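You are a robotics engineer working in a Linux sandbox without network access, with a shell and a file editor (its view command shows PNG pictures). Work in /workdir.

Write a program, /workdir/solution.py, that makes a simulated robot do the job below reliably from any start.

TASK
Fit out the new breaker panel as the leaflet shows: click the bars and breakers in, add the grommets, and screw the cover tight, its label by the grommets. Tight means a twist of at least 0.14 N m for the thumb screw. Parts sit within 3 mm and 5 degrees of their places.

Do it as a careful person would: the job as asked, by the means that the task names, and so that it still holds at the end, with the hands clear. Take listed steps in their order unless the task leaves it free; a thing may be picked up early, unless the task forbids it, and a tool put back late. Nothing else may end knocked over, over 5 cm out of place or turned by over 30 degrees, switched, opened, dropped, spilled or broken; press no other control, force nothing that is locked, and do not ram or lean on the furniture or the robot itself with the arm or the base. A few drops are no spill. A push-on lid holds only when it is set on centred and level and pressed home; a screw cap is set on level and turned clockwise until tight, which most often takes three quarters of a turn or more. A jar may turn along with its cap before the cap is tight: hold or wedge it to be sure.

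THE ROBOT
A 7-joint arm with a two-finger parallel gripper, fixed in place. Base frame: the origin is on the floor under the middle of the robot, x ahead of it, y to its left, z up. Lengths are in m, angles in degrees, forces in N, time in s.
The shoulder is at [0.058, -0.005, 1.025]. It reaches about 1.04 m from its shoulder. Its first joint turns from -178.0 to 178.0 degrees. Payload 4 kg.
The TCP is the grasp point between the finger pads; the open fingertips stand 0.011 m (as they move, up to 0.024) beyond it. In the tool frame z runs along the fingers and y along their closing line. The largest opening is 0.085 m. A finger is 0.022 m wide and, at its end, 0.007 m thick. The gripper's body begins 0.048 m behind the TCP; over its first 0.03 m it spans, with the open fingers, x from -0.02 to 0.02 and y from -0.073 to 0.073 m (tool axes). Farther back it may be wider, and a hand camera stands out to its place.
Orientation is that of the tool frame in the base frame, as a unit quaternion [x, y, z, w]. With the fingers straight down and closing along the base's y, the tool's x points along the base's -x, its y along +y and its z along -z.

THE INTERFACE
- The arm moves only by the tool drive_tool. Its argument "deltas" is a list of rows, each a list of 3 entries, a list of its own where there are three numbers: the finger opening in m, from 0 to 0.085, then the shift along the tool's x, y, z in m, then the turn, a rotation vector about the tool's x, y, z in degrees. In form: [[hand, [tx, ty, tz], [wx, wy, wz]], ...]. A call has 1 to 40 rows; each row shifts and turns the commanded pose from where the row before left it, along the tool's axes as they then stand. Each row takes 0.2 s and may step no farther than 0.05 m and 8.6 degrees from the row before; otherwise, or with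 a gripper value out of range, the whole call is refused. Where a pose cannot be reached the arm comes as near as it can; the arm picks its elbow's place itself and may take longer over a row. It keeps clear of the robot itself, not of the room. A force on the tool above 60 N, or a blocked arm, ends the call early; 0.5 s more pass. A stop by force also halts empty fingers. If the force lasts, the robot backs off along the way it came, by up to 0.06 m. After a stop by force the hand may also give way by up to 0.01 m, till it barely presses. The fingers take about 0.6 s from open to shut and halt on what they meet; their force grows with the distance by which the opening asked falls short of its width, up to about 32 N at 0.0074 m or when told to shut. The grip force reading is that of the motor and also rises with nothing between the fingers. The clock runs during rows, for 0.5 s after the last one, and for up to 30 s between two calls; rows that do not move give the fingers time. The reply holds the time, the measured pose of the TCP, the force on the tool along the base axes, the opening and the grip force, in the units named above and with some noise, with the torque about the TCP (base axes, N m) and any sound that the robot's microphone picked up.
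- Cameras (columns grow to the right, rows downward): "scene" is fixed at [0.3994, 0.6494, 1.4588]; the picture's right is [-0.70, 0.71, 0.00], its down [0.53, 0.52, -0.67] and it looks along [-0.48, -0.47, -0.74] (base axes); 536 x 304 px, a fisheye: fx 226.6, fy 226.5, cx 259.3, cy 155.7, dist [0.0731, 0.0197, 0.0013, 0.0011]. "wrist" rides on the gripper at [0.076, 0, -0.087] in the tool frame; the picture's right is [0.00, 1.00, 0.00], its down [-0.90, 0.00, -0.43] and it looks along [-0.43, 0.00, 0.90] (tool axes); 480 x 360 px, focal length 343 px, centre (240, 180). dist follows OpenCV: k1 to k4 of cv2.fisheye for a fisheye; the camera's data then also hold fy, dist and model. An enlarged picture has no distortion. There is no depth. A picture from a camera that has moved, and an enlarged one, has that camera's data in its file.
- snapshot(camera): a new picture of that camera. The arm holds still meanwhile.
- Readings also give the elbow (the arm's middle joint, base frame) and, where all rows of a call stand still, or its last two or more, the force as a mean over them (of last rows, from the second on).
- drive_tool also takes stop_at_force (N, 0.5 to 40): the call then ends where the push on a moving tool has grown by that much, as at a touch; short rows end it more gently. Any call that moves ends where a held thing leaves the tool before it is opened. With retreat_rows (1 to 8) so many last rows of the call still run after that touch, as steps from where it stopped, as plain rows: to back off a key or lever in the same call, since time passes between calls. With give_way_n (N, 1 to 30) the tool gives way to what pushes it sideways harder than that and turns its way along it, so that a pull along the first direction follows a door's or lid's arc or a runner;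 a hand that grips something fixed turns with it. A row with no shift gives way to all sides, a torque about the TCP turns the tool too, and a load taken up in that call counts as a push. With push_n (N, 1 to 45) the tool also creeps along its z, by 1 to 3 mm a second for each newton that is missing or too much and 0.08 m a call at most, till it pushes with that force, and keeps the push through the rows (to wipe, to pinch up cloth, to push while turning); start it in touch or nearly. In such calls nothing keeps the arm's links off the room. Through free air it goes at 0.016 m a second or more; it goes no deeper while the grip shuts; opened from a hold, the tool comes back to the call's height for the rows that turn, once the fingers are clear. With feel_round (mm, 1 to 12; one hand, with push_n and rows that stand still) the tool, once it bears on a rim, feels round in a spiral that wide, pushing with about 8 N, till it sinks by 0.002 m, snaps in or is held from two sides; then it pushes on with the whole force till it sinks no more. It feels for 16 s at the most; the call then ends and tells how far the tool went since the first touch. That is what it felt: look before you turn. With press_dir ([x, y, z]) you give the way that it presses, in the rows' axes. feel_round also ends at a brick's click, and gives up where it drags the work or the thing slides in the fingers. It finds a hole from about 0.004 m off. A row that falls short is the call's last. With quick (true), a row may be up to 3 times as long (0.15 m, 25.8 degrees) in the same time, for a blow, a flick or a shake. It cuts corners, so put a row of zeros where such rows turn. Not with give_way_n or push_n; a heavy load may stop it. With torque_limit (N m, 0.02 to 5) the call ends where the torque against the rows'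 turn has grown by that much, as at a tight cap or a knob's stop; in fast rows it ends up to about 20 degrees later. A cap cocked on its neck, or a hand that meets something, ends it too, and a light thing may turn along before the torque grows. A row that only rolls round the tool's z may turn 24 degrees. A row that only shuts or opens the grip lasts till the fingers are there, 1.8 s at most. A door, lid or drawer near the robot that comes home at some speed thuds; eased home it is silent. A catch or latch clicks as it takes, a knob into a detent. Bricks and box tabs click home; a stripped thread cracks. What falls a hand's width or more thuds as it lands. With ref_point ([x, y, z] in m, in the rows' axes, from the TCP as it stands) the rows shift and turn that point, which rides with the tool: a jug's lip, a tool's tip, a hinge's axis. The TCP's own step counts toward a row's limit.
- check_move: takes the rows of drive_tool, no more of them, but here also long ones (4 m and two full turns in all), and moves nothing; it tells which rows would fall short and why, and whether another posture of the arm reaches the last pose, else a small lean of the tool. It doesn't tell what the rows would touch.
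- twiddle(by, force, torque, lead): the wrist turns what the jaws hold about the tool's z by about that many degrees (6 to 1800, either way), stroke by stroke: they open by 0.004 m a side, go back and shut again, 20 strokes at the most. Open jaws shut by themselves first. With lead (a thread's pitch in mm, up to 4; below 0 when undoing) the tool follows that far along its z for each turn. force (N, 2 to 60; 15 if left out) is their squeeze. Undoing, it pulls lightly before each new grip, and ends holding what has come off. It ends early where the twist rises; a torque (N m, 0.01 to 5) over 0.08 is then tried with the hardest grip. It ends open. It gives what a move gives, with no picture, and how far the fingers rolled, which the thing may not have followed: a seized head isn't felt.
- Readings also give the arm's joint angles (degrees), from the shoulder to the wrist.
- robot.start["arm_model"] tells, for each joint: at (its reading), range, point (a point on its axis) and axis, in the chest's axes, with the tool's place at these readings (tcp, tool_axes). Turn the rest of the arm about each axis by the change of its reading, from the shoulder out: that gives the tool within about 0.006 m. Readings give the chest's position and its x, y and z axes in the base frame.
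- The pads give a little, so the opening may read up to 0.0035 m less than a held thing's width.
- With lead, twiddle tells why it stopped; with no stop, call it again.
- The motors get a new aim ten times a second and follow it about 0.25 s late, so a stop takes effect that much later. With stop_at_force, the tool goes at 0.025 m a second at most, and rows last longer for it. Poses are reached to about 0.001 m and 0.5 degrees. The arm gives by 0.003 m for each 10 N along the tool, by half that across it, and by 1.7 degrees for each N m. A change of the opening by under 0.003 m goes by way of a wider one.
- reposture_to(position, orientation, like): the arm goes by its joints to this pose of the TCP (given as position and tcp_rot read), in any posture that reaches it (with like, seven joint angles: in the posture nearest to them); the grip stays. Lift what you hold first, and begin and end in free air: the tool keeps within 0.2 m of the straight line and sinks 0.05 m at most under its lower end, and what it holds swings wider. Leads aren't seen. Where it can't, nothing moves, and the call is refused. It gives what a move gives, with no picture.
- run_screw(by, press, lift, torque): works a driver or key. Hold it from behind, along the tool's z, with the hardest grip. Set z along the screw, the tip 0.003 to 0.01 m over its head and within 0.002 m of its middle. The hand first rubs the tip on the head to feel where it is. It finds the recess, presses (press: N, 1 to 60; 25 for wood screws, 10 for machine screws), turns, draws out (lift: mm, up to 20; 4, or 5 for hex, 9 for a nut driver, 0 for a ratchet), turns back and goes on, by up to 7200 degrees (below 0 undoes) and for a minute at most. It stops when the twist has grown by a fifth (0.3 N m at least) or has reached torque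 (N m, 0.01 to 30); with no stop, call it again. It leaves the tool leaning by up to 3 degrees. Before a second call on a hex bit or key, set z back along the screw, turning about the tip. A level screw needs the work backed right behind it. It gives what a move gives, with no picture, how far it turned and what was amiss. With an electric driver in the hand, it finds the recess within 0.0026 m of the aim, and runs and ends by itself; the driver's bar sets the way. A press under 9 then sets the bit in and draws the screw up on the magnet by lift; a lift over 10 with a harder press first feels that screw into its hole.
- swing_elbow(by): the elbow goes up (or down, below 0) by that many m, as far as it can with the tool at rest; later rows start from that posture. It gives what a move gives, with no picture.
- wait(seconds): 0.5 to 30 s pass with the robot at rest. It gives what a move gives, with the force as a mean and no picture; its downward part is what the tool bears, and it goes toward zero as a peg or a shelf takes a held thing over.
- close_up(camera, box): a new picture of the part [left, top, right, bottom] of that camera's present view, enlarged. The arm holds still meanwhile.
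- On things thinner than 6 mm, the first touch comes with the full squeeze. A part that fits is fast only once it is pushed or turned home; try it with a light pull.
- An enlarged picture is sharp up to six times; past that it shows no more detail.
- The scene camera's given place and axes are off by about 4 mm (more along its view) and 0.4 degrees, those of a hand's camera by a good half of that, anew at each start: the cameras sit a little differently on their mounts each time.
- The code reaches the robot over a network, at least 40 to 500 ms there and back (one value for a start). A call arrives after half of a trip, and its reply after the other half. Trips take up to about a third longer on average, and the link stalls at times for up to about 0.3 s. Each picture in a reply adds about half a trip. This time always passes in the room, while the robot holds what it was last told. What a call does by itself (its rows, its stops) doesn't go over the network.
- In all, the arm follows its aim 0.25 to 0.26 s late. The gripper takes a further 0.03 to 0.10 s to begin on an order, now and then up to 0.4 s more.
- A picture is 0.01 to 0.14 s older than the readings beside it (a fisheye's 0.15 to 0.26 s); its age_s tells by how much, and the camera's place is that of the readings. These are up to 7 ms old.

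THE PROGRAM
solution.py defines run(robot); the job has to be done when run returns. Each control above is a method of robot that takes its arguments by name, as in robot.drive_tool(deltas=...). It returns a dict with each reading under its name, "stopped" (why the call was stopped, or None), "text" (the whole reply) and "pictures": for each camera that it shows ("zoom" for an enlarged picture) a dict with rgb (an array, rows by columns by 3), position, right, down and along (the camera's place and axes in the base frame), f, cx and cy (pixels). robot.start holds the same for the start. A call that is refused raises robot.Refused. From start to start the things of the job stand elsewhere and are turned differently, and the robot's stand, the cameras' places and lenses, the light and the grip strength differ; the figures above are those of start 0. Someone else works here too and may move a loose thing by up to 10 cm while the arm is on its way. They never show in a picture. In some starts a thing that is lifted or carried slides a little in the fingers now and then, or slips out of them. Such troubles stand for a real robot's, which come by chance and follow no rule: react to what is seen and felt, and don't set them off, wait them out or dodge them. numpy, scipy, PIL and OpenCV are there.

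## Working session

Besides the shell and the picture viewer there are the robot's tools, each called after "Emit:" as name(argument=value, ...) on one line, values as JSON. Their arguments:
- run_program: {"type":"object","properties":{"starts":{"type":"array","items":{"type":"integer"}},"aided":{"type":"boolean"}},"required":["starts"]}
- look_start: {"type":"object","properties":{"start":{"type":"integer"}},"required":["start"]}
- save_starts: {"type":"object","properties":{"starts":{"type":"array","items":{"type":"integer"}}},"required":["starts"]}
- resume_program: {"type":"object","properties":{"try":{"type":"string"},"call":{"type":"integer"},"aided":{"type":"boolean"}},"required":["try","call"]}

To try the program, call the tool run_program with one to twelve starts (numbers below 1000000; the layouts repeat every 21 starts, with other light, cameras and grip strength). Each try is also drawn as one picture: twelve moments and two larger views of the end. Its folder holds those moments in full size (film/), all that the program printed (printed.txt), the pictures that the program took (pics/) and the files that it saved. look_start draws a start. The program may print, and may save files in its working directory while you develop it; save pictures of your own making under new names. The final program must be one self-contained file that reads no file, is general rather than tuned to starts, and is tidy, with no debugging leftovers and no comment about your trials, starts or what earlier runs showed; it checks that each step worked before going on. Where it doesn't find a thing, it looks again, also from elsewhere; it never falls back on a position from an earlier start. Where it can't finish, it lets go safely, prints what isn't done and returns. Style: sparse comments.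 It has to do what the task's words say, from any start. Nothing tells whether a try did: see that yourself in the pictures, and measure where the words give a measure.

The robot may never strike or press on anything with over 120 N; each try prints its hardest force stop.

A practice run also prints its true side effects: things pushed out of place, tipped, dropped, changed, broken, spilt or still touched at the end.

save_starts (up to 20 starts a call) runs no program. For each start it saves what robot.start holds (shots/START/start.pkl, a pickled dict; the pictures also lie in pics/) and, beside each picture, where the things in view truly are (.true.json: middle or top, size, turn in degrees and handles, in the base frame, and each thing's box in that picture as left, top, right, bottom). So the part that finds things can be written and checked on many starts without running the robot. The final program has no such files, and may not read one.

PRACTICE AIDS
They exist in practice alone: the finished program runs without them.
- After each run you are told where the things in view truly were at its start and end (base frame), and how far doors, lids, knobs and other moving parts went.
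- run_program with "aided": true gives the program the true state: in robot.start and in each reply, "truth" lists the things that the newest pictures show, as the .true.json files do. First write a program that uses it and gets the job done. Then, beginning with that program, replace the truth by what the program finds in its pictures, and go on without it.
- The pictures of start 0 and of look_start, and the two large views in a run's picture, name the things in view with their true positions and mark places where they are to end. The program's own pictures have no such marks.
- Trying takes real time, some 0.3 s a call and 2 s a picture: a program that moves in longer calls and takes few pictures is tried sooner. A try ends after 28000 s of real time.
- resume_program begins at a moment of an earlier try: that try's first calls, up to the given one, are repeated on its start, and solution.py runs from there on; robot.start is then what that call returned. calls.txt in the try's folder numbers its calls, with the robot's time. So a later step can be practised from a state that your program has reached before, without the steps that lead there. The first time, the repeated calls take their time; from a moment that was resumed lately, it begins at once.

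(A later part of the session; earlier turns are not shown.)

```bash
cd /workdir; cat src/f_*.py
```

```text
# ---------------------------------------------------------------- grips

ROOM = 0.003


class Grips:
    """The ways to hold a shape: poses of the tool in the shape's frame, with their widths and costs.
    A pinch is a closing axis, the block between the pads, the pads' offsets, the area that suffices and a penalty."""

    def __init__(self, shape, pinches, step=15):
        parts = [self.sample(shape, step, *pinch) for pinch in pinches]
        self.poses = Pose.join([part[0] for part in parts])
        self.width, self.cost, self.central = [np.concatenate([part[i] for part in parts]) for i in (1, 2, 3)]
        self.lever = np.linalg.norm((self.poses.backed(-fingertip(self.width)[:, None]).p - shape.middle)[:, :2], axis=1)

    @staticmethod
    def sample(shape, step, axis, block, offsets, enough, penalty):
        low, high = np.sort(np.reshape(block, (3, 2))).T * MM
        width, centre = (high - low)[axis], (low + high) / 2
        ticks = [[a + 1e-4] if i == axis else np.arange(a + MM / 2, b, MM) for i, (a, b) in enumerate(zip(low, high))]
        face = np.array(list(itertools.product(*ticks)))
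        face = face[shape.solids.distances(face).min(1) < 0.0004] - centre
        z = -EYE[2 if axis < 2 else 0]
        depths, lines, poses, costs = np.arange(38, 1.9, -0.5) * MM, [], [], []
        for angle, side, offset in itertools.product(np.arange(0, 360, step), (1, -1), np.array(offsets) * MM):
            R = about(axis, angle) @ np.c_[np.cross(side * EYE[axis], z), side * EYE[axis], z]
            x, _, along = (face @ R).T
            under = np.abs(x - offset) < 0.011
            if under.any() and (shape.rests[:, 2] @ shape.same @ R[:, 2]).min() < -0.3:
                tips = along[under].min() + depths
                covered = along[under] < tips[:, None]
                area = covered.sum(1)
                spots = covered @ face[under] / np.maximum(area, 1)[:, None]
                aside = np.abs(spots @ R[:, 0]) / 0.04
                keep = (area > 0.3 * enough) & (area < 1.6 * enough) & (aside < 1.5) & (tips < along[under].max() + 0.006)
                poses.append(Pose(centre + np.outer(tips - fingertip(width), R[:, 2]) + offset * R[:, 0],
                                  np.tile(R, (len(tips), 1, 1)))[keep])
                costs.append(penalty + (2.5 * np.maximum(1 - area / enough, 0) ** 2 + aside)[keep])
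                lines += [(len(poses), offset == 0)] * keep.sum()
        poses, costs, (lines, central) = Pose.join(poses), np.concatenate(costs), np.array(lines).T
        keep = gaps(hand_shape(width + 0.002), poses, shape.solids, 0.002).min(1) > 0.0004
        keep &= gaps(hand_shape(width + 0.002)[4:], poses, shape.solids, 0.003).min(1) > 0.002
        keep = np.concatenate([np.nonzero(keep & (lines == line))[0][::4] for line in np.unique(lines)])
        return poses[keep], np.full(len(keep), width), costs[keep], central[keep] > 0


@functools.cache
def grips_of(shape):
    if shape is COVER:
        return Grips(shape, [(1, HANDLE, (-16, -8, 0, 8, 16), 380, 0)], 7.5)
    if shape is SCREW:
        return Grips(shape, [(1, (-2, 2, -9.5, 9.5, 18.5, 28), (-5, 0, 5), 37, 0)])
    if shape is GROMMET:
        block = (-15, 15, -6.5, 6.5, 0, 24)
        return Grips(shape, [(1, block, (-5, 0, 5), 300, 0), (0, block, (0,), 110, 0.3), (2, block, (0,), 170, 0.3)])
    if shape in (GROUND_BAR, NEUTRAL_BAR):
        return Grips(shape, [(axis, (-70, 70, -6, 6, 0, 14), (-54, -36, -20, -8, 0, 8, 20, 36, 54), 220, 0) for axis in (1, 2)], 7.5)
    w = shape.solids.half[0, 0] / MM
    return Grips(shape, [(1, (-w, w, -22, 22, 49.5, 60), (-8, -6, -4, 0, 4, 6, 8), 150, 0),
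                         (1, (-w, w, -38, 38, 0, 49.5), (-12, -6, 0, 6, 12), 300, 0.6),
                         (0, (-w, w, -38, 38, 0, 60), (-28, -14, 0, 14, 28), 400, 0.2),
                         (2, (-w, w, -3, 22, 0, 60), (-4, 0, 4), 250, 1)])


@functools.cache
def cover_edges():
    """Pinches that can drag the cover but not bear it: the handle's ends, and the plate between window and rim."""
    ends = [(0, block, (-8, 0, 8), 45, 1) for block in mirrored(115, 160, -20, 20, 0, 3, y=(1,))]
    sides = [(1, block, (0,), 45, 1) for x in (0, 85, -85) for block in mirrored(x - 20, x + 20, 23, 95, 0, 3, x=(1,))]
    return Grips(COVER, [(0, HANDLE, (-4, 0, 4), 120, 0)] + ends + sides, 7.5)


def unlike_grips(found):
    """The cheapest few grips that differ from each other; a grip is a cost, a tool pose, a width and a slop."""
    chosen = []
    for grip in sorted((grip for grip in found if np.isfinite(grip[0])), key=lambda grip: grip[0]):
        if len(chosen) < 5 and all(angle_of(grip[1].R @ other[1].R.T) > 25 or grip[2] != other[2] for other in chosen):
            chosen.append(grip)
    return chosen


class Move:
    """One pick and put: the tool's pose in the thing's frame, and where the thing goes.
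    The fingers come down with slop on each side. With a push, the thing is not lifted: the tool shifts by that and yaws."""

    def __init__(self, hold, width, target, final=False, slop=ROOM, push=None, yaw=0):
        self.hold, self.width, self.target, self.final = hold, width, target, final
        self.slop, self.rough, self.push, self.yaw = slop, slop != ROOM, push, yaw

    def slid(self, tool):
        return Pose(tool.p + self.push, about(2, self.yaw) @ tool.R)


class Planner(Scout):
    STAGE_COST, GOOD_GRIP = 3, 4

    def __init__(self, robot):
        super().__init__(robot)
        self.misses = []

    def room(self, tools, width, world, opened=ROOM):
        """The least gap of the hand, shut and open at the poses and open on its way there."""
        wide, least = hand_shape(min(width + 2 * opened, 0.085)), np.full(len(tools), 0.008)
        for body, back in ((hand_shape(width + 0.001)[:4], 0), (wide, 0), (wide, 0.022), (wide, 0.045)):
            live = np.nonzero(least > 0.0008)[0]
            gap = gaps(body, tools[live].backed(back), world, 0.011)
            gap[:, 4:] -= 0.003
            least[live] = np.minimum(least[live], gap.min(1))
        return least

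    def awkwardness(self, tools, widths, world, lift, opened=ROOM):
        """The cost of having the hand at each pose; infinite where it can't be. Poses that have failed cost more."""
        strain = np.maximum(self.arm.strain(tools), self.arm.strain(tools.raised(lift)))
        room = np.zeros(len(tools))
        for width in np.unique(widths):
            live = (strain < 0.97) & (widths == width)
            room[live] = self.room(tools[live], width, world, opened)
        costs = 1.5 * strain ** 2 + 2 * (1 + tools.R[:, 2, 2]) + (np.maximum(0.005 - room, 0) / 0.0035) ** 2
        for miss in self.misses:
            alike = np.abs(np.sum(tools.R * miss.R, 1)).min(1) > 0.93
            costs += 1.5 * alike * (np.linalg.norm(tools.p - miss.p, axis=1) < 0.015)
        return np.where(room > 0.0008, costs, np.inf)

    def options(self, shape, poses, world, lean=70, lift=0.05, among=True):
        """The cost of every grip at each pose and symmetry."""
        grips = grips_of(shape)
        frames = poses.R[:, None] @ shape.same
        down, askew = [frames[..., 2, :] @ grips.poses.R[..., i].T for i in (2, 1)]
        n, i, g = index = np.nonzero((-down > np.cos(np.radians(lean))) & (np.abs(askew) < 0.8) & among)
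        tools = shape.turned(poses[n], shape.same[i]) * grips.poses[g]
        costs = np.full(down.shape, np.inf)
        costs[index] = grips.cost[g] + 4 * askew[index] ** 2 + self.awkwardness(tools, grips.width[g], world, lift)
        return costs

    def free_spots(self, thing, world):
        """Two handy places of the bench with room for the thing."""
        spots = np.array([self.on_panel(x, y, 12) for x in range(-600, 601, 25) for y in range(-200, 351, 25)])
        lying = world[world.corners()[..., 2].max(1) > self.table + 0.002]
        room = np.minimum(lying.distances(spots).min(1), self.from_edge(spots) - 0.03) - thing.shape.radius
        cost = 2 * np.linalg.norm(spots - thing.middle, axis=1) + 25 * np.maximum(0.07 - room, 0) + 100 * (room < 0.01)
        cost += 6 * np.maximum(np.abs(np.linalg.norm((spots - self.arm.shoulder)[:, :2], axis=1) - 0.53) - 0.04, 0)
        best = spots[np.argmin(cost)]
        return best, spots[np.argmin(cost + 10 * (np.linalg.norm(spots - best, axis=1) < 0.12))]

    def stages(self, thing, world):
        """Poses in which the thing could be set down for a new grip."""
        shape, turns = thing.shape, np.zeros((0, 3, 3))
        for rest, yaw in itertools.product(shape.rests[shape is SCREW:], range(0, 360, 30)):
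            if not (shape.apart(turns, about(2, yaw) @ rest) < 10).any():
                turns = np.concatenate([turns, [about(2, yaw) @ rest]])
        poses = Pose.stack([shape.resting(*spot[:2], self.table, R) for spot in self.free_spots(thing, world) for R in turns])
        return poses[gaps(shape.solids, poses.raised(0.005 + 0.008 * (shape is COVER)), world).min(1) > 0.004]

    def load(self, shape, hold, width):
        return Solids.join([hand_shape(width + 0.001), shape.solids.at(hold.inverse())])

    def choose(self, thing, here, targets, costs, hover, world):
        """The cheapest move for which there is a way; only the first target is the final one."""
        shape, grips, arm = thing.shape, grips_of(thing.shape), self.arm
        total = here.min(0) + costs.min(1) + np.linalg.norm(targets.p - thing.pose.p, axis=1)[:, None]
        best = np.argsort(total, axis=None)[:400]
        n, g = np.unravel_index(best[np.isfinite(total.ravel()[best])], total.shape)
        holds = shape.turned(Pose(), shape.same) * grips.poses[g[:, None]]
        picks, puts = thing.pose * holds, targets[n[:, None]] * holds
        rolls = np.abs(arm.posture(picks)[0][:, :, None, 6] - arm.posture(puts)[0][:, None, :, 6])
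        total = here.T[g][:, :, None] + costs[n, :, g][:, None] + rolls / 200
        total += np.linalg.norm(targets.p[n] - thing.pose.p, axis=1)[:, None, None]
        for _ in range(8):
            if not np.isfinite(total).any():
                break
            k, i, j = np.unravel_index(total.argmin(), total.shape)
            move = Move(holds[k, i], grips.width[g[k]], puts[k, j] * holds[k, i].inverse(), n[k] == 0)
            end = puts[k, j].moved(hover if move.final else UP * 0.012)
            if self.way(end, self.load(shape, move.hold, move.width), world, 0.008, picks[k, i], laden=True):
                log('move', shape.name, 'final' if move.final else self.panel.inverse().of(move.target.p) / MM, 'cost', total.min(), 'w', move.width, 'hold', move.hold.p / MM, move.hold.R[:, 2], 'lean', between(picks[k, i].R[:, 2], -UP), between(puts[k, j].R[:, 2], -UP))
                return move
            log('  no way', total.min(), move.width, move.hold.p / MM, arm.posture(picks[k, i])[0], arm.posture(end)[0], arm.strain(picks[k, i]), arm.strain(end))
            alike = (angle_of(picks.R @ picks.R[k, i].T) < 20)[:, :, None] & (angle_of(puts.R @ puts.R[k, j].T) < 20)[:, None]
            total[alike & (n == n[k])[:, None, None]] = np.inf
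        return None

    def plan(self, thing, seat, limit):
        """The next move toward the seat: straight there, or to a place where a better grip can be had.
        None if the thing, as it lies, has no grip that costs less than the limit."""
        shape, world = thing.shape, self.solids(thing)
        here, hover = self.options(shape, Pose.stack([thing.pose]), world)[0], self.panel.R @ seat.hover
        if not here.min() < limit:
            return None
        for tilt in seat.tilts:
            goal = self.panel * Pose(seat.spot, about(0, tilt))
            there = self.options(shape, Pose.stack([goal]), world, 47, 0.085 if seat.aside else 0.045,
                                 grips_of(shape).lever < (0.027 if seat.clicks else np.inf))
            if there.min() < self.GOOD_GRIP:
                break
        if (here.min(0) + there[0].min(0)).min() < there.min() + 1.5 * self.STAGE_COST:
            move = self.choose(thing, here, Pose.stack([goal]), there, hover, world)
            if move:
                return move
        stages = self.stages(thing, world)
        if not len(stages):
            return None
        among = grips_of(shape).central & (grips_of(shape).cost < 1.2)
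        for ends in here, there[0]:
            among[np.argsort(ends.min(0))[:120]] = True
        picks = puts = self.options(shape, stages, world, 62, 0.03, among)
        if shape in (COVER, SCREW):
            stages = stages.raised(0.007)
            puts = self.options(shape, stages, world, 62, 0.03, among)
        holding = there[0].min(0)
        for _ in range(3):
            onward = (picks.min(1) + holding).min(1) + self.STAGE_COST
            holding = np.minimum(holding, (puts.min(1) + onward[:, None]).min(0))
        return self.choose(thing, here, Pose.join([Pose.stack([goal]), stages]),
                           np.concatenate([there, puts + onward[:, None, None]]), hover, world)

    def rough_grips(self, thing, world, count=25000):
        """Pinches that come at the thing askew."""
        shape, grips, random, found = thing.shape, grips_of(thing.shape), self.random, []
        own, frames = shape.solids.at(thing.pose), thing.pose.R[2] @ shape.same
        seeds = np.argwhere((frames @ grips.poses.R[..., 2].T < -0.5) & (np.abs(frames @ grips.poses.R[..., 1].T) < 0.7))
        for slop in (0.004, 0.008, 0.013) * bool(len(seeds)):
            i, g = random.choice(seeds, count).T
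            tips = Pose(np.outer(fingertip(grips.width[g]) - 0.003, UP))
            jolts = random.normal(size=(count, 3)) * [22, 0, 22] * (random.random((count, 3)) < 0.55)
            jolted = Pose(random.normal(size=(count, 3)) * [0.005, 0.001, 0], turn(jolts))
            tools = shape.turned(thing.pose, shape.same[i]) * grips.poses[g] * tips * jolted * tips.inverse()
            handy = self.arm.strain(tools) < 0.97
            for width in np.unique(grips.width):
                k, wide = np.nonzero(handy & (grips.width[g] == width))[0], hand_shape(min(width + 2 * slop, 0.085))
                k = k[gaps(wide[:6], tools[k], world, 0.002).min(1) > 0]
                k = k[np.minimum(gaps(wide, tools[k], own, 0.002), gaps(wide, tools[k].backed(0.01), own, 0.002)).min(1) > MM]
                bite = -gaps(hand_shape(0.5 * width)[:4], tools[k], own, MM).reshape(-1, 2, 2).min(1).max(1)
                k, bite = k[bite > 0.0015], bite[bite > 0.0015]
                costs = self.awkwardness(tools[k], grips.width[g[k]], world, 0.05, slop) + grips.cost[g[k]] + 50 * slop
                costs += np.linalg.norm(jolts[k], axis=1) / 20 + np.maximum(0.004 - bite, 0) / 0.002
                found += [(costs[j], tools[k[j]], width, slop) for j in np.argsort(costs)[:200]]
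        return unlike_grips(found)

    def edge_grips(self, thing, world):
        grips = cover_edges()
        tools = thing.pose * grips.poses
        costs = grips.cost + self.awkwardness(tools, grips.width, world, 0.01, 0.004)
        return unlike_grips((costs[i], tools[i], grips.width[i], 0.004) for i in np.argsort(costs)[:300])

    def havens(self, thing, world):
        """Poses just over free places, in which the thing faces the arm as it does now."""
        for spot in self.free_spots(thing, world):
            pan = turn(swing(*[(p - self.arm.shoulder) * [1, 1, 0] for p in (thing.middle, spot)]))
            yield thing.shape.resting(*spot[:2], self.table + 0.01, pan @ thing.pose.R)

    def plan_snatch(self, thing):
        """A move by a rough grip that lifts a small thing out of a corner."""
        world = self.solids(thing)
        for (_, tool, width, slop), target in itertools.product(self.rough_grips(thing, world), self.havens(thing, world)):
            hold = thing.pose.inverse() * tool
            if self.way(target.raised(0.012) * hold, self.load(thing.shape, hold, width), world, 0.008, tool, laden=True):
                log('snatch', thing.shape.name, self.panel.inverse().of(target.p) / MM, width, slop, (self.panel.inverse() * tool).R[:, 2], (self.panel.inverse() * tool).R[:, 1])
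                return Move(hold, width, target, slop=slop)
        return None

    def touches(self, thing, world, count=80000):
        """Unlike ways to set the shut fingers beside the thing: cost, tool, and the point and normal of the side."""
        shape, random, hand, own = thing.shape, self.random, hand_shape(0), thing.shape.solids.at(thing.pose)
        solid = shape.solids.distances(shape.skin[:, :3]).min(1) < 1e-4
        sides = random.choice(shape.skin[solid & (np.abs(shape.skin[:, 3:6] @ thing.pose.R[2]) < 0.7)], count)
        points, normals = thing.pose.of(sides[:, :3]), unit(sides[:, 3:6] @ thing.pose.R.T * [1, 1, 0])
        R = turn(random.normal(size=(count, 3)) * [25, 25, 0]) @ about(2, 45 * random.integers(8, size=count)) @ self.panel.R @ DOWN
        tips = hand[:2].hull() @ transposed(R)
        heights = points[:, 2] - random.uniform(0, 0.01, count)
        tools = Pose(np.c_[(points + 0.022 * normals - tips.mean(1))[:, :2], heights - tips[..., 2].min(1)], R)
        k = np.nonzero((heights > self.table + 0.002) & (self.arm.strain(tools) < 0.97))[0]
        tools.p[k] -= normals[k] * (gaps(hand[:4], tools[k], own).min(1, keepdims=True) - 0.0025)
        k = k[gaps(hand[:6], tools[k], world, 0.002).min(1) > MM]
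        k = k[np.minimum(gaps(hand, tools[k], own, 0.003), gaps(hand, tools[k].backed(0.012), own, 0.003)).min(1) > 0.002]
        bite = -gaps(hand[:4], tools[k].moved(-normals[k] * 0.012), own, MM).min(1)
        costs = self.awkwardness(tools[k], np.zeros(len(k)), world, 0.03, 0) + (np.maximum(0.006 - bite, 0) / 0.002) ** 2
        costs += (heights[k] - own.corners()[..., 2].min()) / 0.02
        chosen = []
        for i in np.argsort(costs)[:np.sum(costs < 8)]:
            near = np.linalg.norm(points[k[chosen]] - points[k[i]], axis=1) < 0.25 * shape.radius
            if not (near & (normals[k[chosen]] @ normals[k[i]] > 0.8)).any():
                chosen.append(i)
        return zip(costs[chosen], tools[k[chosen]], points[k[chosen]], normals[k[chosen]])

    def slides(self, thing, world):
        """Drags by a grip and pushes with shut fingers: cost, move, and the poses that the thing goes through."""
        shape, steps, back = thing.shape, np.linspace(0, 1, 7), thing.pose.inverse()

        def path(pivot, push, yaw):
            return Pose(pivot + np.outer(steps, push), about(2, steps * yaw)) * Pose(-pivot) * thing.pose

        grips, lengths, yaws = self.rough_grips(thing, world), (0.03, 0.06), (0,)
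        if shape is COVER:
            grips, lengths, yaws = self.edge_grips(thing, world), (0.03, 0.07, 0.12), (0, 20, -20, 40, -40)
        for (cost, tool, width, slop), heading, yaw in itertools.product(grips, range(0, 360, 45), yaws):
            for push in np.outer(lengths, about(2, heading + self.panel.yaw)[:, 0]):
                way = path(tool.p, push, yaw)
                yield 0.3 * cost + abs(yaw) / 100, Move(back * tool, width, way[-1], slop=slop, push=push, yaw=yaw), way
        inertia = 0.8 * np.sum((thing.pose.of(shape.skin[:, :3]) - thing.middle)[:, :2] ** 2, 1).mean()
        for cost, tool, point, normal in self.touches(thing, world):
            for push in np.outer((0.022, 0.038, 0.058, 0.083), -normal):
                lever = point - thing.middle
                yaw = np.degrees(np.cross(lever, push)[2] / (inertia + lever[:2] @ lever[:2]))
                way = path(point, push, yaw)
                if abs(yaw) < 40:
                    yield 1 + 0.5 * cost + abs(yaw) / 50, Move(back * tool, 0, way[-1], slop=0, push=push), way

    def remoteness(self, shape, poses):
        """How far the arm has to stretch for the handiest grip at each pose."""
        grips = grips_of(shape)
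        tools = poses[:, None] * grips.poses[grips.central]
        return (self.arm.posture(tools)[1] + (tools.R[..., 2, 2] > -0.45)).min(1)

    def plan_slide(self, thing, limit):
        """A slide that takes the thing to where it has a grip within the limit; with no limit, nearer to the arm will do."""
        shape, world, box = thing.shape, self.solids(thing), PANEL.solids.at(self.panel)
        others = Solids.join([other.shape.solids.at(other.pose) for other in self.known(thing)])
        moves, costs = [], []
        for cost, move, way in self.slides(thing, world):
            far, tool = np.linalg.norm(move.push), thing.pose * move.hold
            if self.arm.strain(move.slid(tool)) > 1 or self.from_edge(move.target.of(shape.middle)) < 0.04 + shape.radius / 4:
                continue
            jam, sweep = [max(-gaps(shape.solids, way.raised(0.003), solids, MM).min(), 0) for solids in (box, others)]
            hand = hand_shape(min(move.width + 2 * move.slop, 0.085))
            if jam < 0.002 + 0.3 * far * (move.width == 0) \
                    and self.passable(self.arm.route([move.slid(tool)], tool, 0.005, 3), hand, world, 0.0008):
                moves.append(move)
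                costs.append(cost + 8 * far + 100 * jam + 400 * sweep)
        if not moves:
            return None
        targets = Pose.stack([move.target for move in moves])
        onward = self.options(shape, targets, world, among=grips_of(shape).cost < 1.2).min((1, 2))
        gain = self.remoteness(shape, Pose.stack([thing.pose])) - self.remoteness(shape, targets)
        onward = np.minimum(onward, np.where(gain > 0.01, 14 - 50 * np.minimum(gain, 0.15), np.inf))
        best = np.argmin(costs + np.where(onward < limit, onward, np.inf))
        log('slide', shape.name, len(moves), moves[best].width, moves[best].slop, np.sort(costs + onward)[:5], onward[best], 'from', self.panel.inverse().of((thing.pose * moves[best].hold).backed(-0.024).p) / MM, moves[best].push @ self.panel.R / MM, (self.panel.inverse() * thing.pose * moves[best].hold).R[:, 2], 'to', self.panel.inverse().of(targets[best].of(shape.middle)) / MM, (targets[best] * thing.pose.inverse()).yaw)
        return moves[best] if onward[best] < limit else None

    def next_move(self, loose, seat):
        """One of the loose things and its next move: by a good grip, by a slide toward one, or as best it can be had."""
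        for limit in (self.GOOD_GRIP, np.inf):
            for thing in loose:
                move = self.plan(thing, seat, limit)
                if move:
                    return thing, move
            for thing in loose:
                snatch = limit > self.GOOD_GRIP and thing.shape is not COVER
                move = snatch and self.plan_snatch(thing) or self.plan_slide(thing, limit)
                if move:
                    return thing, move
        raise Failure(f'there is no grip for the {seat.shape.name}')
```

```bash
cd /workdir; cat src/g_*.py
```

```text
# ---------------------------------------------------------------- handling

HEAD, THREAD, LEAD = 0.019, 0.005, 0.0008
TIGHT, HARD = 0.145, 0.24
TRIES = ((1, 0), (-1, 0), (0, 1), (0, -1), (1, 1), (-1, -1), (1, -1), (-1, 1), (2, 0), (-2, 0), (0, 2), (0, -2))


class Seat:
    """A place in the box (mm): where a part ends, from where it goes in and how hard it is pushed.
    Where reach is short, a part may go in tilted toward the front."""

    def __init__(self, shape, x, y, z, entry, push, clicks=False, aside=0, tilts=(0,)):
        self.shape, self.spot, self.push, self.clicks, self.tilts = shape, np.array([x, y, z]) * MM, push, clicks, tilts
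        self.entry, self.aside, self.thing = entry * MM, aside * MM, None
        self.hover = np.array([self.aside, 0, self.entry + 0.012])

    @property
    def filled(self):
        return self.thing is not None and self.thing.placed


def leaflet_seats():
    """Bars, breakers from the left, grommets, cover and screws, in the leaflet's order."""
    seats = [Seat(NEUTRAL_BAR, 0, 65, SEAT, 5.5, 10, True, tilts=(0, 1.5, 3, 4.5)), Seat(GROUND_BAR, 0, -65, SEAT, 5.5, 10, True)]
    left = -6 * PITCH
    for shape in (MAIN, DOUBLE, RED_20, BLUE_15, YELLOW_GF, RED_20, RED_20, BLUE_15, YELLOW_GF, BLUE_15):
        width = PITCH * (2 if shape in (MAIN, DOUBLE) else 1)
        seats.append(Seat(shape, left + width / 2, 0, BUS, 6.5, 14, True, 15))
        left += width
    seats += [Seat(GROMMET, x, -93, NOTCH, RIM - NOTCH, 8) for x in (-80, 0, 80)]
    seats += [Seat(COVER, 0, 0, RIM, 10, 4)]
    return seats + [Seat(SCREW, x, y, RIM - 6, 9, 3) for x, y in HOLES]


class Crank:
    """The arc on which the tool goes round a screw, clockwise from begin to end (degrees)."""

    def __init__(self, arm, seated, hold, begin, end):
        self.arm, self.seated, self.hold, self.begin, self.end = arm, seated, hold, begin, end
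        self.start = seated * Pose(R=about(2, begin)) * hold
        self.pace = 18 if np.linalg.norm(hold.p[:2]) < MM and hold.R[2, 2] < -0.999 else 8.2

    @property
    def angle(self):
        return self.begin + 20 - (self.begin + 20 - (self.seated.inverse() * self.arm.pose * self.hold.inverse()).yaw) % 360

    def swivel(self, to, pace, sink=0, **options):
        angles = np.linspace(self.angle, to, int(abs(to - self.angle) / pace) + 2)
        arc = self.seated * Pose(np.outer(np.linspace(0, sink, len(angles)), -UP), about(2, angles)) * self.hold
        self.arm.follow(Pose.join([Pose.stack([self.arm.pose]), arc[1:]]), quick=pace > 8.5, **options)

    def twist(self, by, pace, torque):
        """Turns on by that much or to the arc's end; True if the screw withstands the torque."""
        to = max(self.angle - by, self.end)
        self.swivel(to, pace, 0.0003 + (self.angle - to) / 360 * LEAD, torque_limit=torque)
        return 'torque' in self.arm.stopped

    def go_back(self):
        self.swivel(self.begin, self.pace, settle=1)
        if np.linalg.norm(self.arm.pose.p - self.start.p) > 0.0015 or angle_of(self.arm.pose.R @ self.start.R.T) > 3:
            self.arm.home_in(self.start, 0.001, 2)


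class Fitter(Planner):
    def __init__(self, robot):
        super().__init__(robot)
        self.seats = leaflet_seats()
        self.held = self.hold = self.width = None

    @property
    def held_pose(self):
        return self.arm.pose * self.hold.inverse()

    def opening_for(self, tool, width, world):
        """The widest useful opening that keeps the fingers off the neighbours."""
        rooms = np.array([0.009, 0.006, 0.0045, ROOM])
        tools = Pose.stack([tool])
        gap = np.array([self.room(tools, width, world, room)[0] for room in rooms])
        return min(width + 2 * rooms[np.argmax(gap >= min(gap[-1], 0.004) - 3e-4)], 0.085)

    def inspect(self, thing):
        """Measures the thing anew from where the hand is."""
        shape, view = thing.shape, self.arm.picture()
        seen = Sighting(self.evidence(shape, [view], thing), thing.pose, FLAT, (4, 3, 2, 1.5, 1, 0.7))
        log(' inspect', shape.name, seen.fit, seen.colour, seen.edge, (seen.pose.p - thing.pose.p) / MM, turn_vector(seen.pose.R @ thing.pose.R.T)[2])
        keep(self, 'inspect', view, shape, seen.pose)
        if seen.fit < 0.45 or seen.edge < 0.25 and seen.colour < 0.2 or seen.lead < -0.1:
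            thing.lose()
            raise Mishap(f'the {shape.name} is not where it was')
        if thing.views and self.slack(shape, thing.pose) is FREE:
            seen = self.sight(self.evidence(shape, thing.views + [view], thing), thing.pose)
        thing.pose = seen.pose
        self.review([view], thing.middle, 0.15, thing)
        if self.lost():
            raise Mishap('a neighbour is not where it was')

    def approach(self, thing, move):
        """Brings the fingers round the thing, or beside it; gives their opening."""
        arm, world = self.arm, self.solids(thing)

        def opening():
            if move.rough:
                return min(move.width + 2 * move.slop, 0.085)
            return self.opening_for(thing.pose * move.hold, move.width, world)

        arm.opening = opening()
        reached = self.travel((thing.pose * move.hold).backed(0.055))
        if reached:
            self.inspect(thing)
            tool = thing.pose * move.hold
            if self.room(Pose.stack([tool]), move.width, world, move.slop)[0] < -0.002:
                raise Mishap(f'the {thing.shape.name} needs another grip')
            arm.opening, arm.aim = opening(), arm.pose
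            arm.move(tool.backed(0.04), settle=1)
            if arm.move(tool, step=0.01, stop_at_force=5) or np.linalg.norm(arm.pose.p - tool.p) < 0.003:
                arm.home_in(tool, 0.0008, 2)
                return arm.opening
            log(' blocked', (arm.pose.p - tool.p) / MM, arm.force, arm.stopped[:40])
            self.let_go(arm.opening)
        self.misses.append(thing.pose * move.hold)
        if reached:
            thing.lose()
        raise Mishap(f'the {thing.shape.name} was not reached')

    def pick(self, thing, move):
        arm, opening = self.arm, self.approach(thing, move)
        tool = thing.pose * move.hold
        arm.grip(0 if move.rough else move.width - 0.011)
        arm.hold_still(1)
        log(' grip', arm.width / MM, (arm.pose.p - tool.p) / MM, arm.force)
        if not (arm.width > 0.004 if move.rough else -0.004 < arm.width - move.width < 0.0028):
            self.misses.append(tool)
            self.let_go(opening)
            thing.lose()
            raise Mishap(f'the {thing.shape.name} was missed')
        off = arm.pose.R.T @ (tool.p - arm.pose.p)
        twist = turn_vector(arm.pose.R.T @ tool.R)
        self.hold = move.hold * Pose(off * [1, 0, 1], about(1, twist[1])).inverse()
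        self.held, self.width, thing.views = thing, max(move.width, arm.width * move.rough), []

    def slide(self, thing, move):
        """Drags or pushes the thing over what it lies on; it has to be looked for afterwards."""
        arm, opening = self.arm, self.approach(thing, move)
        self.misses.append(arm.pose)
        arm.grip(0)
        start = arm.pose
        arm.move(move.slid(arm.aim).raised(MM), step=0.005, angle=3, stop_at_force=15)
        log(' slid', arm.width / MM, (arm.pose.p - start.p) @ self.panel.R / MM, arm.force, arm.stopped[:40])
        thing.pose = thing.pose.moved((arm.pose.p - start.p) * [1, 1, 0])
        thing.lose()
        if not move.width:
            arm.move(arm.aim.moved(-0.003 * unit(move.push)))
        self.let_go(opening)

    def let_go(self, opening):
        """Opens the fingers and draws them back."""
        arm = self.arm
        arm.grip(opening)
        self.held = None
        arm.move(arm.aim.backed(0.025), step=0.008, stop_at_force=8)
        arm.move(arm.aim.backed(0.03), step=0.015, settle=2)

    def check_grip(self):
        arm, thing = self.arm, self.held
        if 'left the tool' in arm.stopped or arm.width < arm.opening + 0.003:
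            thing.pose, self.held = self.held_pose, None
            log(' DROP', thing.shape.name, self.panel.inverse().of(thing.middle) / MM, arm.width, arm.heard)
            thing.lose()
            arm.move(arm.aim.raised(0.06), step=0.02)
            raise Mishap(f'the {thing.shape.name} slipped out of the fingers')

    def carry(self, pose, over=()):
        """Takes the held thing to a pose, low and slowly."""
        arm, thing = self.arm, self.held
        load, world = self.load(thing.shape, self.hold, self.width), self.solids(thing)
        for margin in (0.03,) * (thing.shape is COVER) + (0.014, 0.009, 0.005):
            stops = self.way(pose * self.hold, load, world, margin, laden=True, over=over)
            arrived = stops and arm.move(*stops, step=0.02, angle=4 if thing.shape is COVER else 8.2, settle=2)
            log(' carry', arrived, arm.force, stops and [q.p[2] - self.table for q in stops], arm.stopped)
            self.check_grip()
            if arrived:
                return
        raise Mishap(f'there is no way to carry the {thing.shape.name}')

    def look_in_hand(self):
        """Measures how the thing sits in the fingers, since it may have slid."""
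        arm, shape = self.arm, self.held.shape
        arm.hold_still(1)
        self.check_grip()
        view = arm.picture().expect(self.scenery(self.held))

        def fit(pose, slack):
            pose, fits = align(shape, pose, [view], slack, (2, 1.5, 1, 0.5, 0.3, 0.3), arm.pose.R)
            return fits.mean(), pose

        slack = (0.003, 0.0005, 0.003, 0.05, 0.05, 0.005) if shape is COVER else (0.002, 0.0001, 0.002, 0.002, 0.03, 0.002)
        steady = fit(self.held_pose, (0.0007, 0.0001, 0.0001, 0.002, 0.002, 0.002))[0]
        slid, pose = max((fit(self.held_pose.raised(-slide), slack) for slide in (0, 0.003, 0.006, 0.009)), key=lambda f: f[0])
        log(' in hand', shape.name, steady, slid, (pose.of(shape.middle) - self.held_pose.of(shape.middle)) @ self.panel.R / MM, turn_vector(arm.pose.R.T @ pose.R @ self.held_pose.R.T @ arm.pose.R))
        keep(self, 'hand', view, shape, self.held_pose)
        if slid > max(steady + 0.12, 0.5):
            self.hold = pose.inverse() * arm.pose

    def lower(self, target, force, beyond):
        """Goes straight down till the force is met; gives the height that is left."""
        arm = self.arm
        arm.move(arm.aim.raised(target.p[2] - self.held_pose.p[2] - beyond), step=0.004, stop_at_force=force, settle=1)
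        log(' lower', (self.held_pose.p - target.p) @ self.panel.R / MM, arm.force, arm.heard, arm.stopped[:50])
        self.check_grip()
        return self.held_pose.p[2] - target.p[2]

    def feel(self, target, force):
        self.arm.feel_down(force, 3)
        log(' felt', (self.held_pose.p - target.p) @ self.panel.R / MM, self.arm.force, self.arm.heard)
        self.check_grip()
        return self.held_pose.p[2] - target.p[2]

    def hover(self, pose, within=0.0004):
        self.arm.move(pose * self.hold, step=0.008, settle=1)
        self.check_grip()
        self.arm.home_in(pose * self.hold, within)
        self.check_grip()

    def release(self):
        thing, arm = self.held, self.arm
        thing.pose = self.held_pose
        self.let_go(self.opening_for(arm.pose, self.width, self.solids(thing)))

    def set_down(self, target):
        thing = self.held
        self.carry(target.raised(0.012))
        self.look_in_hand()
        self.hover(target.raised(0.005), 0.001)
        self.lower(target, 5 if thing.shape is COVER else 2, 0.03)
        self.release()
        thing.pose = thing.shape.levelled(thing.pose, self.table) or thing.pose

    def put_aside(self):
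        """Sets down what is in the hand: on a free place, or else right where it is."""
        arm, thing = self.arm, self.held
        thing.pose = self.held_pose
        for target in list(self.havens(thing, self.solids(thing))):
            with contextlib.suppress(Mishap):
                if self.held:
                    self.set_down(target)
        if self.held:
            arm.move(arm.aim.raised(self.table - arm.aim.p[2]), step=0.005, stop_at_force=6)
            self.release()
        thing.lose()

    def holds_fast(self):
        """Tries the part with a light pull."""
        arm = self.arm
        held = not arm.move(arm.aim.raised(0.008), step=0.002, stop_at_force=5)
        log(' pull', held, arm.force, arm.stopped[:50])
        self.check_grip()
        return held

    def push_in(self, seat, target, feeling):
        """One try at pushing the held part home from where it hovers."""
        arm = self.arm
        left = self.lower(target, seat.push, 0.008)
        for _ in range(feeling):
            if 'snap' not in arm.heard and left > 0.0025:
                left = self.feel(target, seat.push)
        if not seat.clicks:
            return left < (0.01 if seat.shape is GROMMET else 0.0025)
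        if 'snap' not in arm.heard and left < 0.0035:
            left = self.lower(target, 2 * seat.push, 0.014)
        return 'snap' in arm.heard or left < 0.001 and self.holds_fast()

    def insert(self, seat, target):
        """Pushes the held part home, trying round about where it lands on an edge."""
        arm, thing = self.arm, self.held
        for i, (dx, dy) in enumerate(((0, 0),) * 2 + TRIES):
            if i in (0, 1, 4, 8):
                self.look_in_hand()
            self.hover(target.moved(self.panel.R @ [dx * MM, dy * MM, seat.entry + 0.003]))
            if self.push_in(seat, target, (i < 2 and seat.shape is not COVER) * (1 + (seat.shape is SCREW))):
                self.release()
                thing.pose, thing.fast = target, seat.clicks
                return
            arm.move(arm.aim.raised(target.p[2] + seat.entry + 0.005 - self.held_pose.p[2]), step=0.005)
            self.check_grip()
        self.misses.append(target * self.hold)
        raise Mishap(f'the {thing.shape.name} does not go in')

    def verify(self, thing):
        """Looks whether the part sits where it was put."""
        shape, target = thing.shape, thing.pose
        if shape is COVER:
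            self.measure(thing)
            holes = np.c_[HOLES, np.zeros(4)] * MM
            off = thing.pose.of(holes) - target.of(holes)
            log(' holes', off @ self.panel.R / MM)
            if np.linalg.norm(off[:, :2], axis=1).max() > 0.0022 or np.abs(off[:, 2]).max() > 0.0025:
                raise Mishap('the cover is not in its place')
            thing.pose = Pose(np.r_[thing.pose.p[:2], target.p[2]], about(2, thing.pose.yaw))
        else:
            view = self.arm.picture()
            slack = (0.0007, 0.0007, 0.004) if shape is SCREW else (0.003,) * 3
            seen = Sighting(self.evidence(shape, [view], thing), target, slack + (0.03,) * 3, (3, 2, 1.5, 1, 0.7))
            keep(self, 'placed', view, shape, target)
            off, twist = seen.pose.of(shape.middle) - thing.middle, between(seen.pose.R[:, 2], target.R[:, 2])
            log(' verify', seen.fit, seen.colour, seen.edge, off @ self.panel.R / MM, turn_vector(seen.pose.R @ target.R.T) @ self.panel.R)
            if not thing.fast and (seen.fit < 0.45 or np.linalg.norm(off) > 0.0028 or twist > 5):
                thing.lose()
                raise Mishap(f'the {shape.name} is not in its place')
        thing.placed = True

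    def sits_in(self, thing, goal):
        shape = thing.shape
        return np.linalg.norm(thing.middle - goal.of(shape.middle)) < 0.002 and shape.apart(thing.pose.R, goal.R) < 4

    def advance(self, seat, loose):
        """Makes one move with one of the loose things."""
        thing, move = self.next_move(loose, seat)
        seat.thing = thing
        if move.push is not None:
            self.slide(thing, move)
            return
        self.pick(thing, move)
        if move.final:
            # Breakers cross the box's side wall at its middle, well away from the bench's edge.
            x, y, _ = self.panel.inverse().of(thing.middle) / MM
            gates = [self.on_panel(np.sign(x) * 200, 10)] if seat.aside and abs(x) > 160 and y < -30 else []
            self.carry(move.target.moved(self.panel.R @ seat.hover), gates)
            self.insert(seat, move.target)
            self.verify(thing)
        else:
            self.set_down(move.target)
            if move.rough:
                thing.lose()

    def install(self, seat):
        shape, goal = seat.shape, self.panel * Pose(seat.spot)
        for _ in range(16):
            try:
                while self.lost():
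                    self.seek(self.lost()[0])
                loose = [thing for thing in self.things if thing.shape is shape and not thing.placed]
                loose.sort(key=lambda thing: (not self.sits_in(thing, goal), thing is not seat.thing,
                                              np.linalg.norm(thing.middle - goal.p)))
                if shape in (GROMMET, SCREW) and self.sits_in(loose[0], goal):
                    seat.thing, loose[0].pose, loose[0].placed = loose[0], goal, True
                elif shape is COVER and not loose[0].views:
                    self.measure(loose[0])
                else:
                    self.advance(seat, loose)
            except Mishap as mishap:
                log('MISHAP', mishap)
                if self.held:
                    self.put_aside()
            if seat.filled:
                return
        raise Failure(f'the {shape.name} could not be fitted')

    def crank(self, seat):
        """The hold and arc that allow the longest turn about a screw."""
        grips, seated = grips_of(SCREW), self.panel * Pose(seat.spot - UP * THREAD)
        costs = self.options(SCREW, seated * Pose(np.zeros((3, 3)), about(2, [0, 5, 10])), self.solids(seat.thing), 65, 0.01)
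        easy = costs.transpose(1, 0, 2).reshape(72, -1) < grips.cost + 3
        runs = np.zeros(easy.shape)
        for i in range(144):
            runs[i % 72] = (runs[(i - 1) % 72] + 1) * easy[i % 72]
        merit = 2 * np.log(np.clip(runs, 0.01, 50)) - 2 * grips.cost - 2 * grips.poses.R[:, 2, 2]
        merit -= 20 * np.linalg.norm(grips.poses.p[:, :2], axis=1)
        top, g = np.unravel_index(merit.argmax(), merit.shape)
        log(' strokes', runs[top, g] * 5 - 5, grips.poses.p[g] / MM, grips.poses.R[g, :, 2], grips.cost[g])
        if runs[top, g] < 4:
            raise Failure('a thumb screw is out of reach')
        return Crank(self.arm, seated, grips.poses[g], 5 * top, 5 * (top + 1 - min(runs[top, g], 51)))

    def take_crank(self, seat):
        """Brings the open fingers round a screw's head."""
        arm = self.arm
        for _ in range(4):
            if abs(arm.joints[2]) > 20:
                self.travel(self.overview(0))
                self.unfold()
            crank, arm.opening = self.crank(seat), HEAD + 0.009
            if self.travel(crank.start.backed(0.035)):
                if arm.move(crank.start, step=0.008, stop_at_force=6):
                    arm.home_in(crank.start, 0.0006, 3)
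                    return crank
                self.let_go(arm.opening)
            self.misses += [crank.start] * 2
        raise Failure('there is no way to a thumb screw')

    def tighten(self, seat):
        """Runs the screw down stroke by stroke till, freshly gripped, it withstands the twist that counts as tight."""
        arm, crank, turned = self.arm, self.take_crank(seat), 0
        opening, needed = arm.opening, 360 * THREAD / LEAD
        while turned < 2 * needed:
            arm.grip(0)
            if abs(arm.width - HEAD) > 0.004:
                break
            tight = turned > 0.75 * needed and crank.twist(20, 4, TIGHT)
            hard = crank.twist(30, 6, HARD) if tight else crank.twist(360, crank.pace, HARD)
            log('  stroke', int(turned), int(crank.begin - crank.angle), tight, hard, arm.width / MM, arm.force, arm.heard)
            if tight:
                seat.thing.pose, seat.thing.fast = crank.seated, True
                break
            turned += max(crank.begin - crank.angle, 40)
            arm.grip(opening)
            crank.go_back()
        self.let_go(opening)

    def fit_out(self):
        self.survey()
        for count, seat in enumerate(self.seats, 1):
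            if seat.shape is COVER:
                self.review(self.look_twice(self.on_panel(0, -60, 60), 0.3), self.panel.p, 0.2)
            for earlier in self.seats[:count]:
                if not earlier.filled:
                    self.install(earlier)
                if seat.shape is SCREW and earlier.shape is GROMMET:
                    earlier.thing.fast = True
            log('FILLED', count - 1)
        for seat in self.seats[-len(HOLES):]:
            self.tighten(seat)
        self.verify(self.seats[-len(HOLES) - 1].thing)

    def stand_clear(self):
        """Leaves the hand empty, open and above the work."""
        if self.held:
            self.put_aside()
        if self.panel is not None and self.travel(self.overview(0)):
            self.arm.grip(0.085)

    def undone(self):
        missing = [f'{seat.shape.name} not fitted' for seat in self.seats if not seat.filled]
        return missing + ['thumb screw not known to be tight' for seat in self.seats[-len(HOLES):]
                          if seat.filled and not seat.thing.fast]


def run(robot):
    fitter = Fitter(robot)
    for step in (fitter.fit_out, fitter.stand_clear):
        try:
            step()
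        except (Failure, Mishap, robot.Refused) as trouble:
            print(f'Stopped: {trouble}.')
    undone = fitter.undone()
    print('Not done: ' + ', '.join(undone) + '.' if undone else 'The panel is fitted out and its cover is tight.')
```

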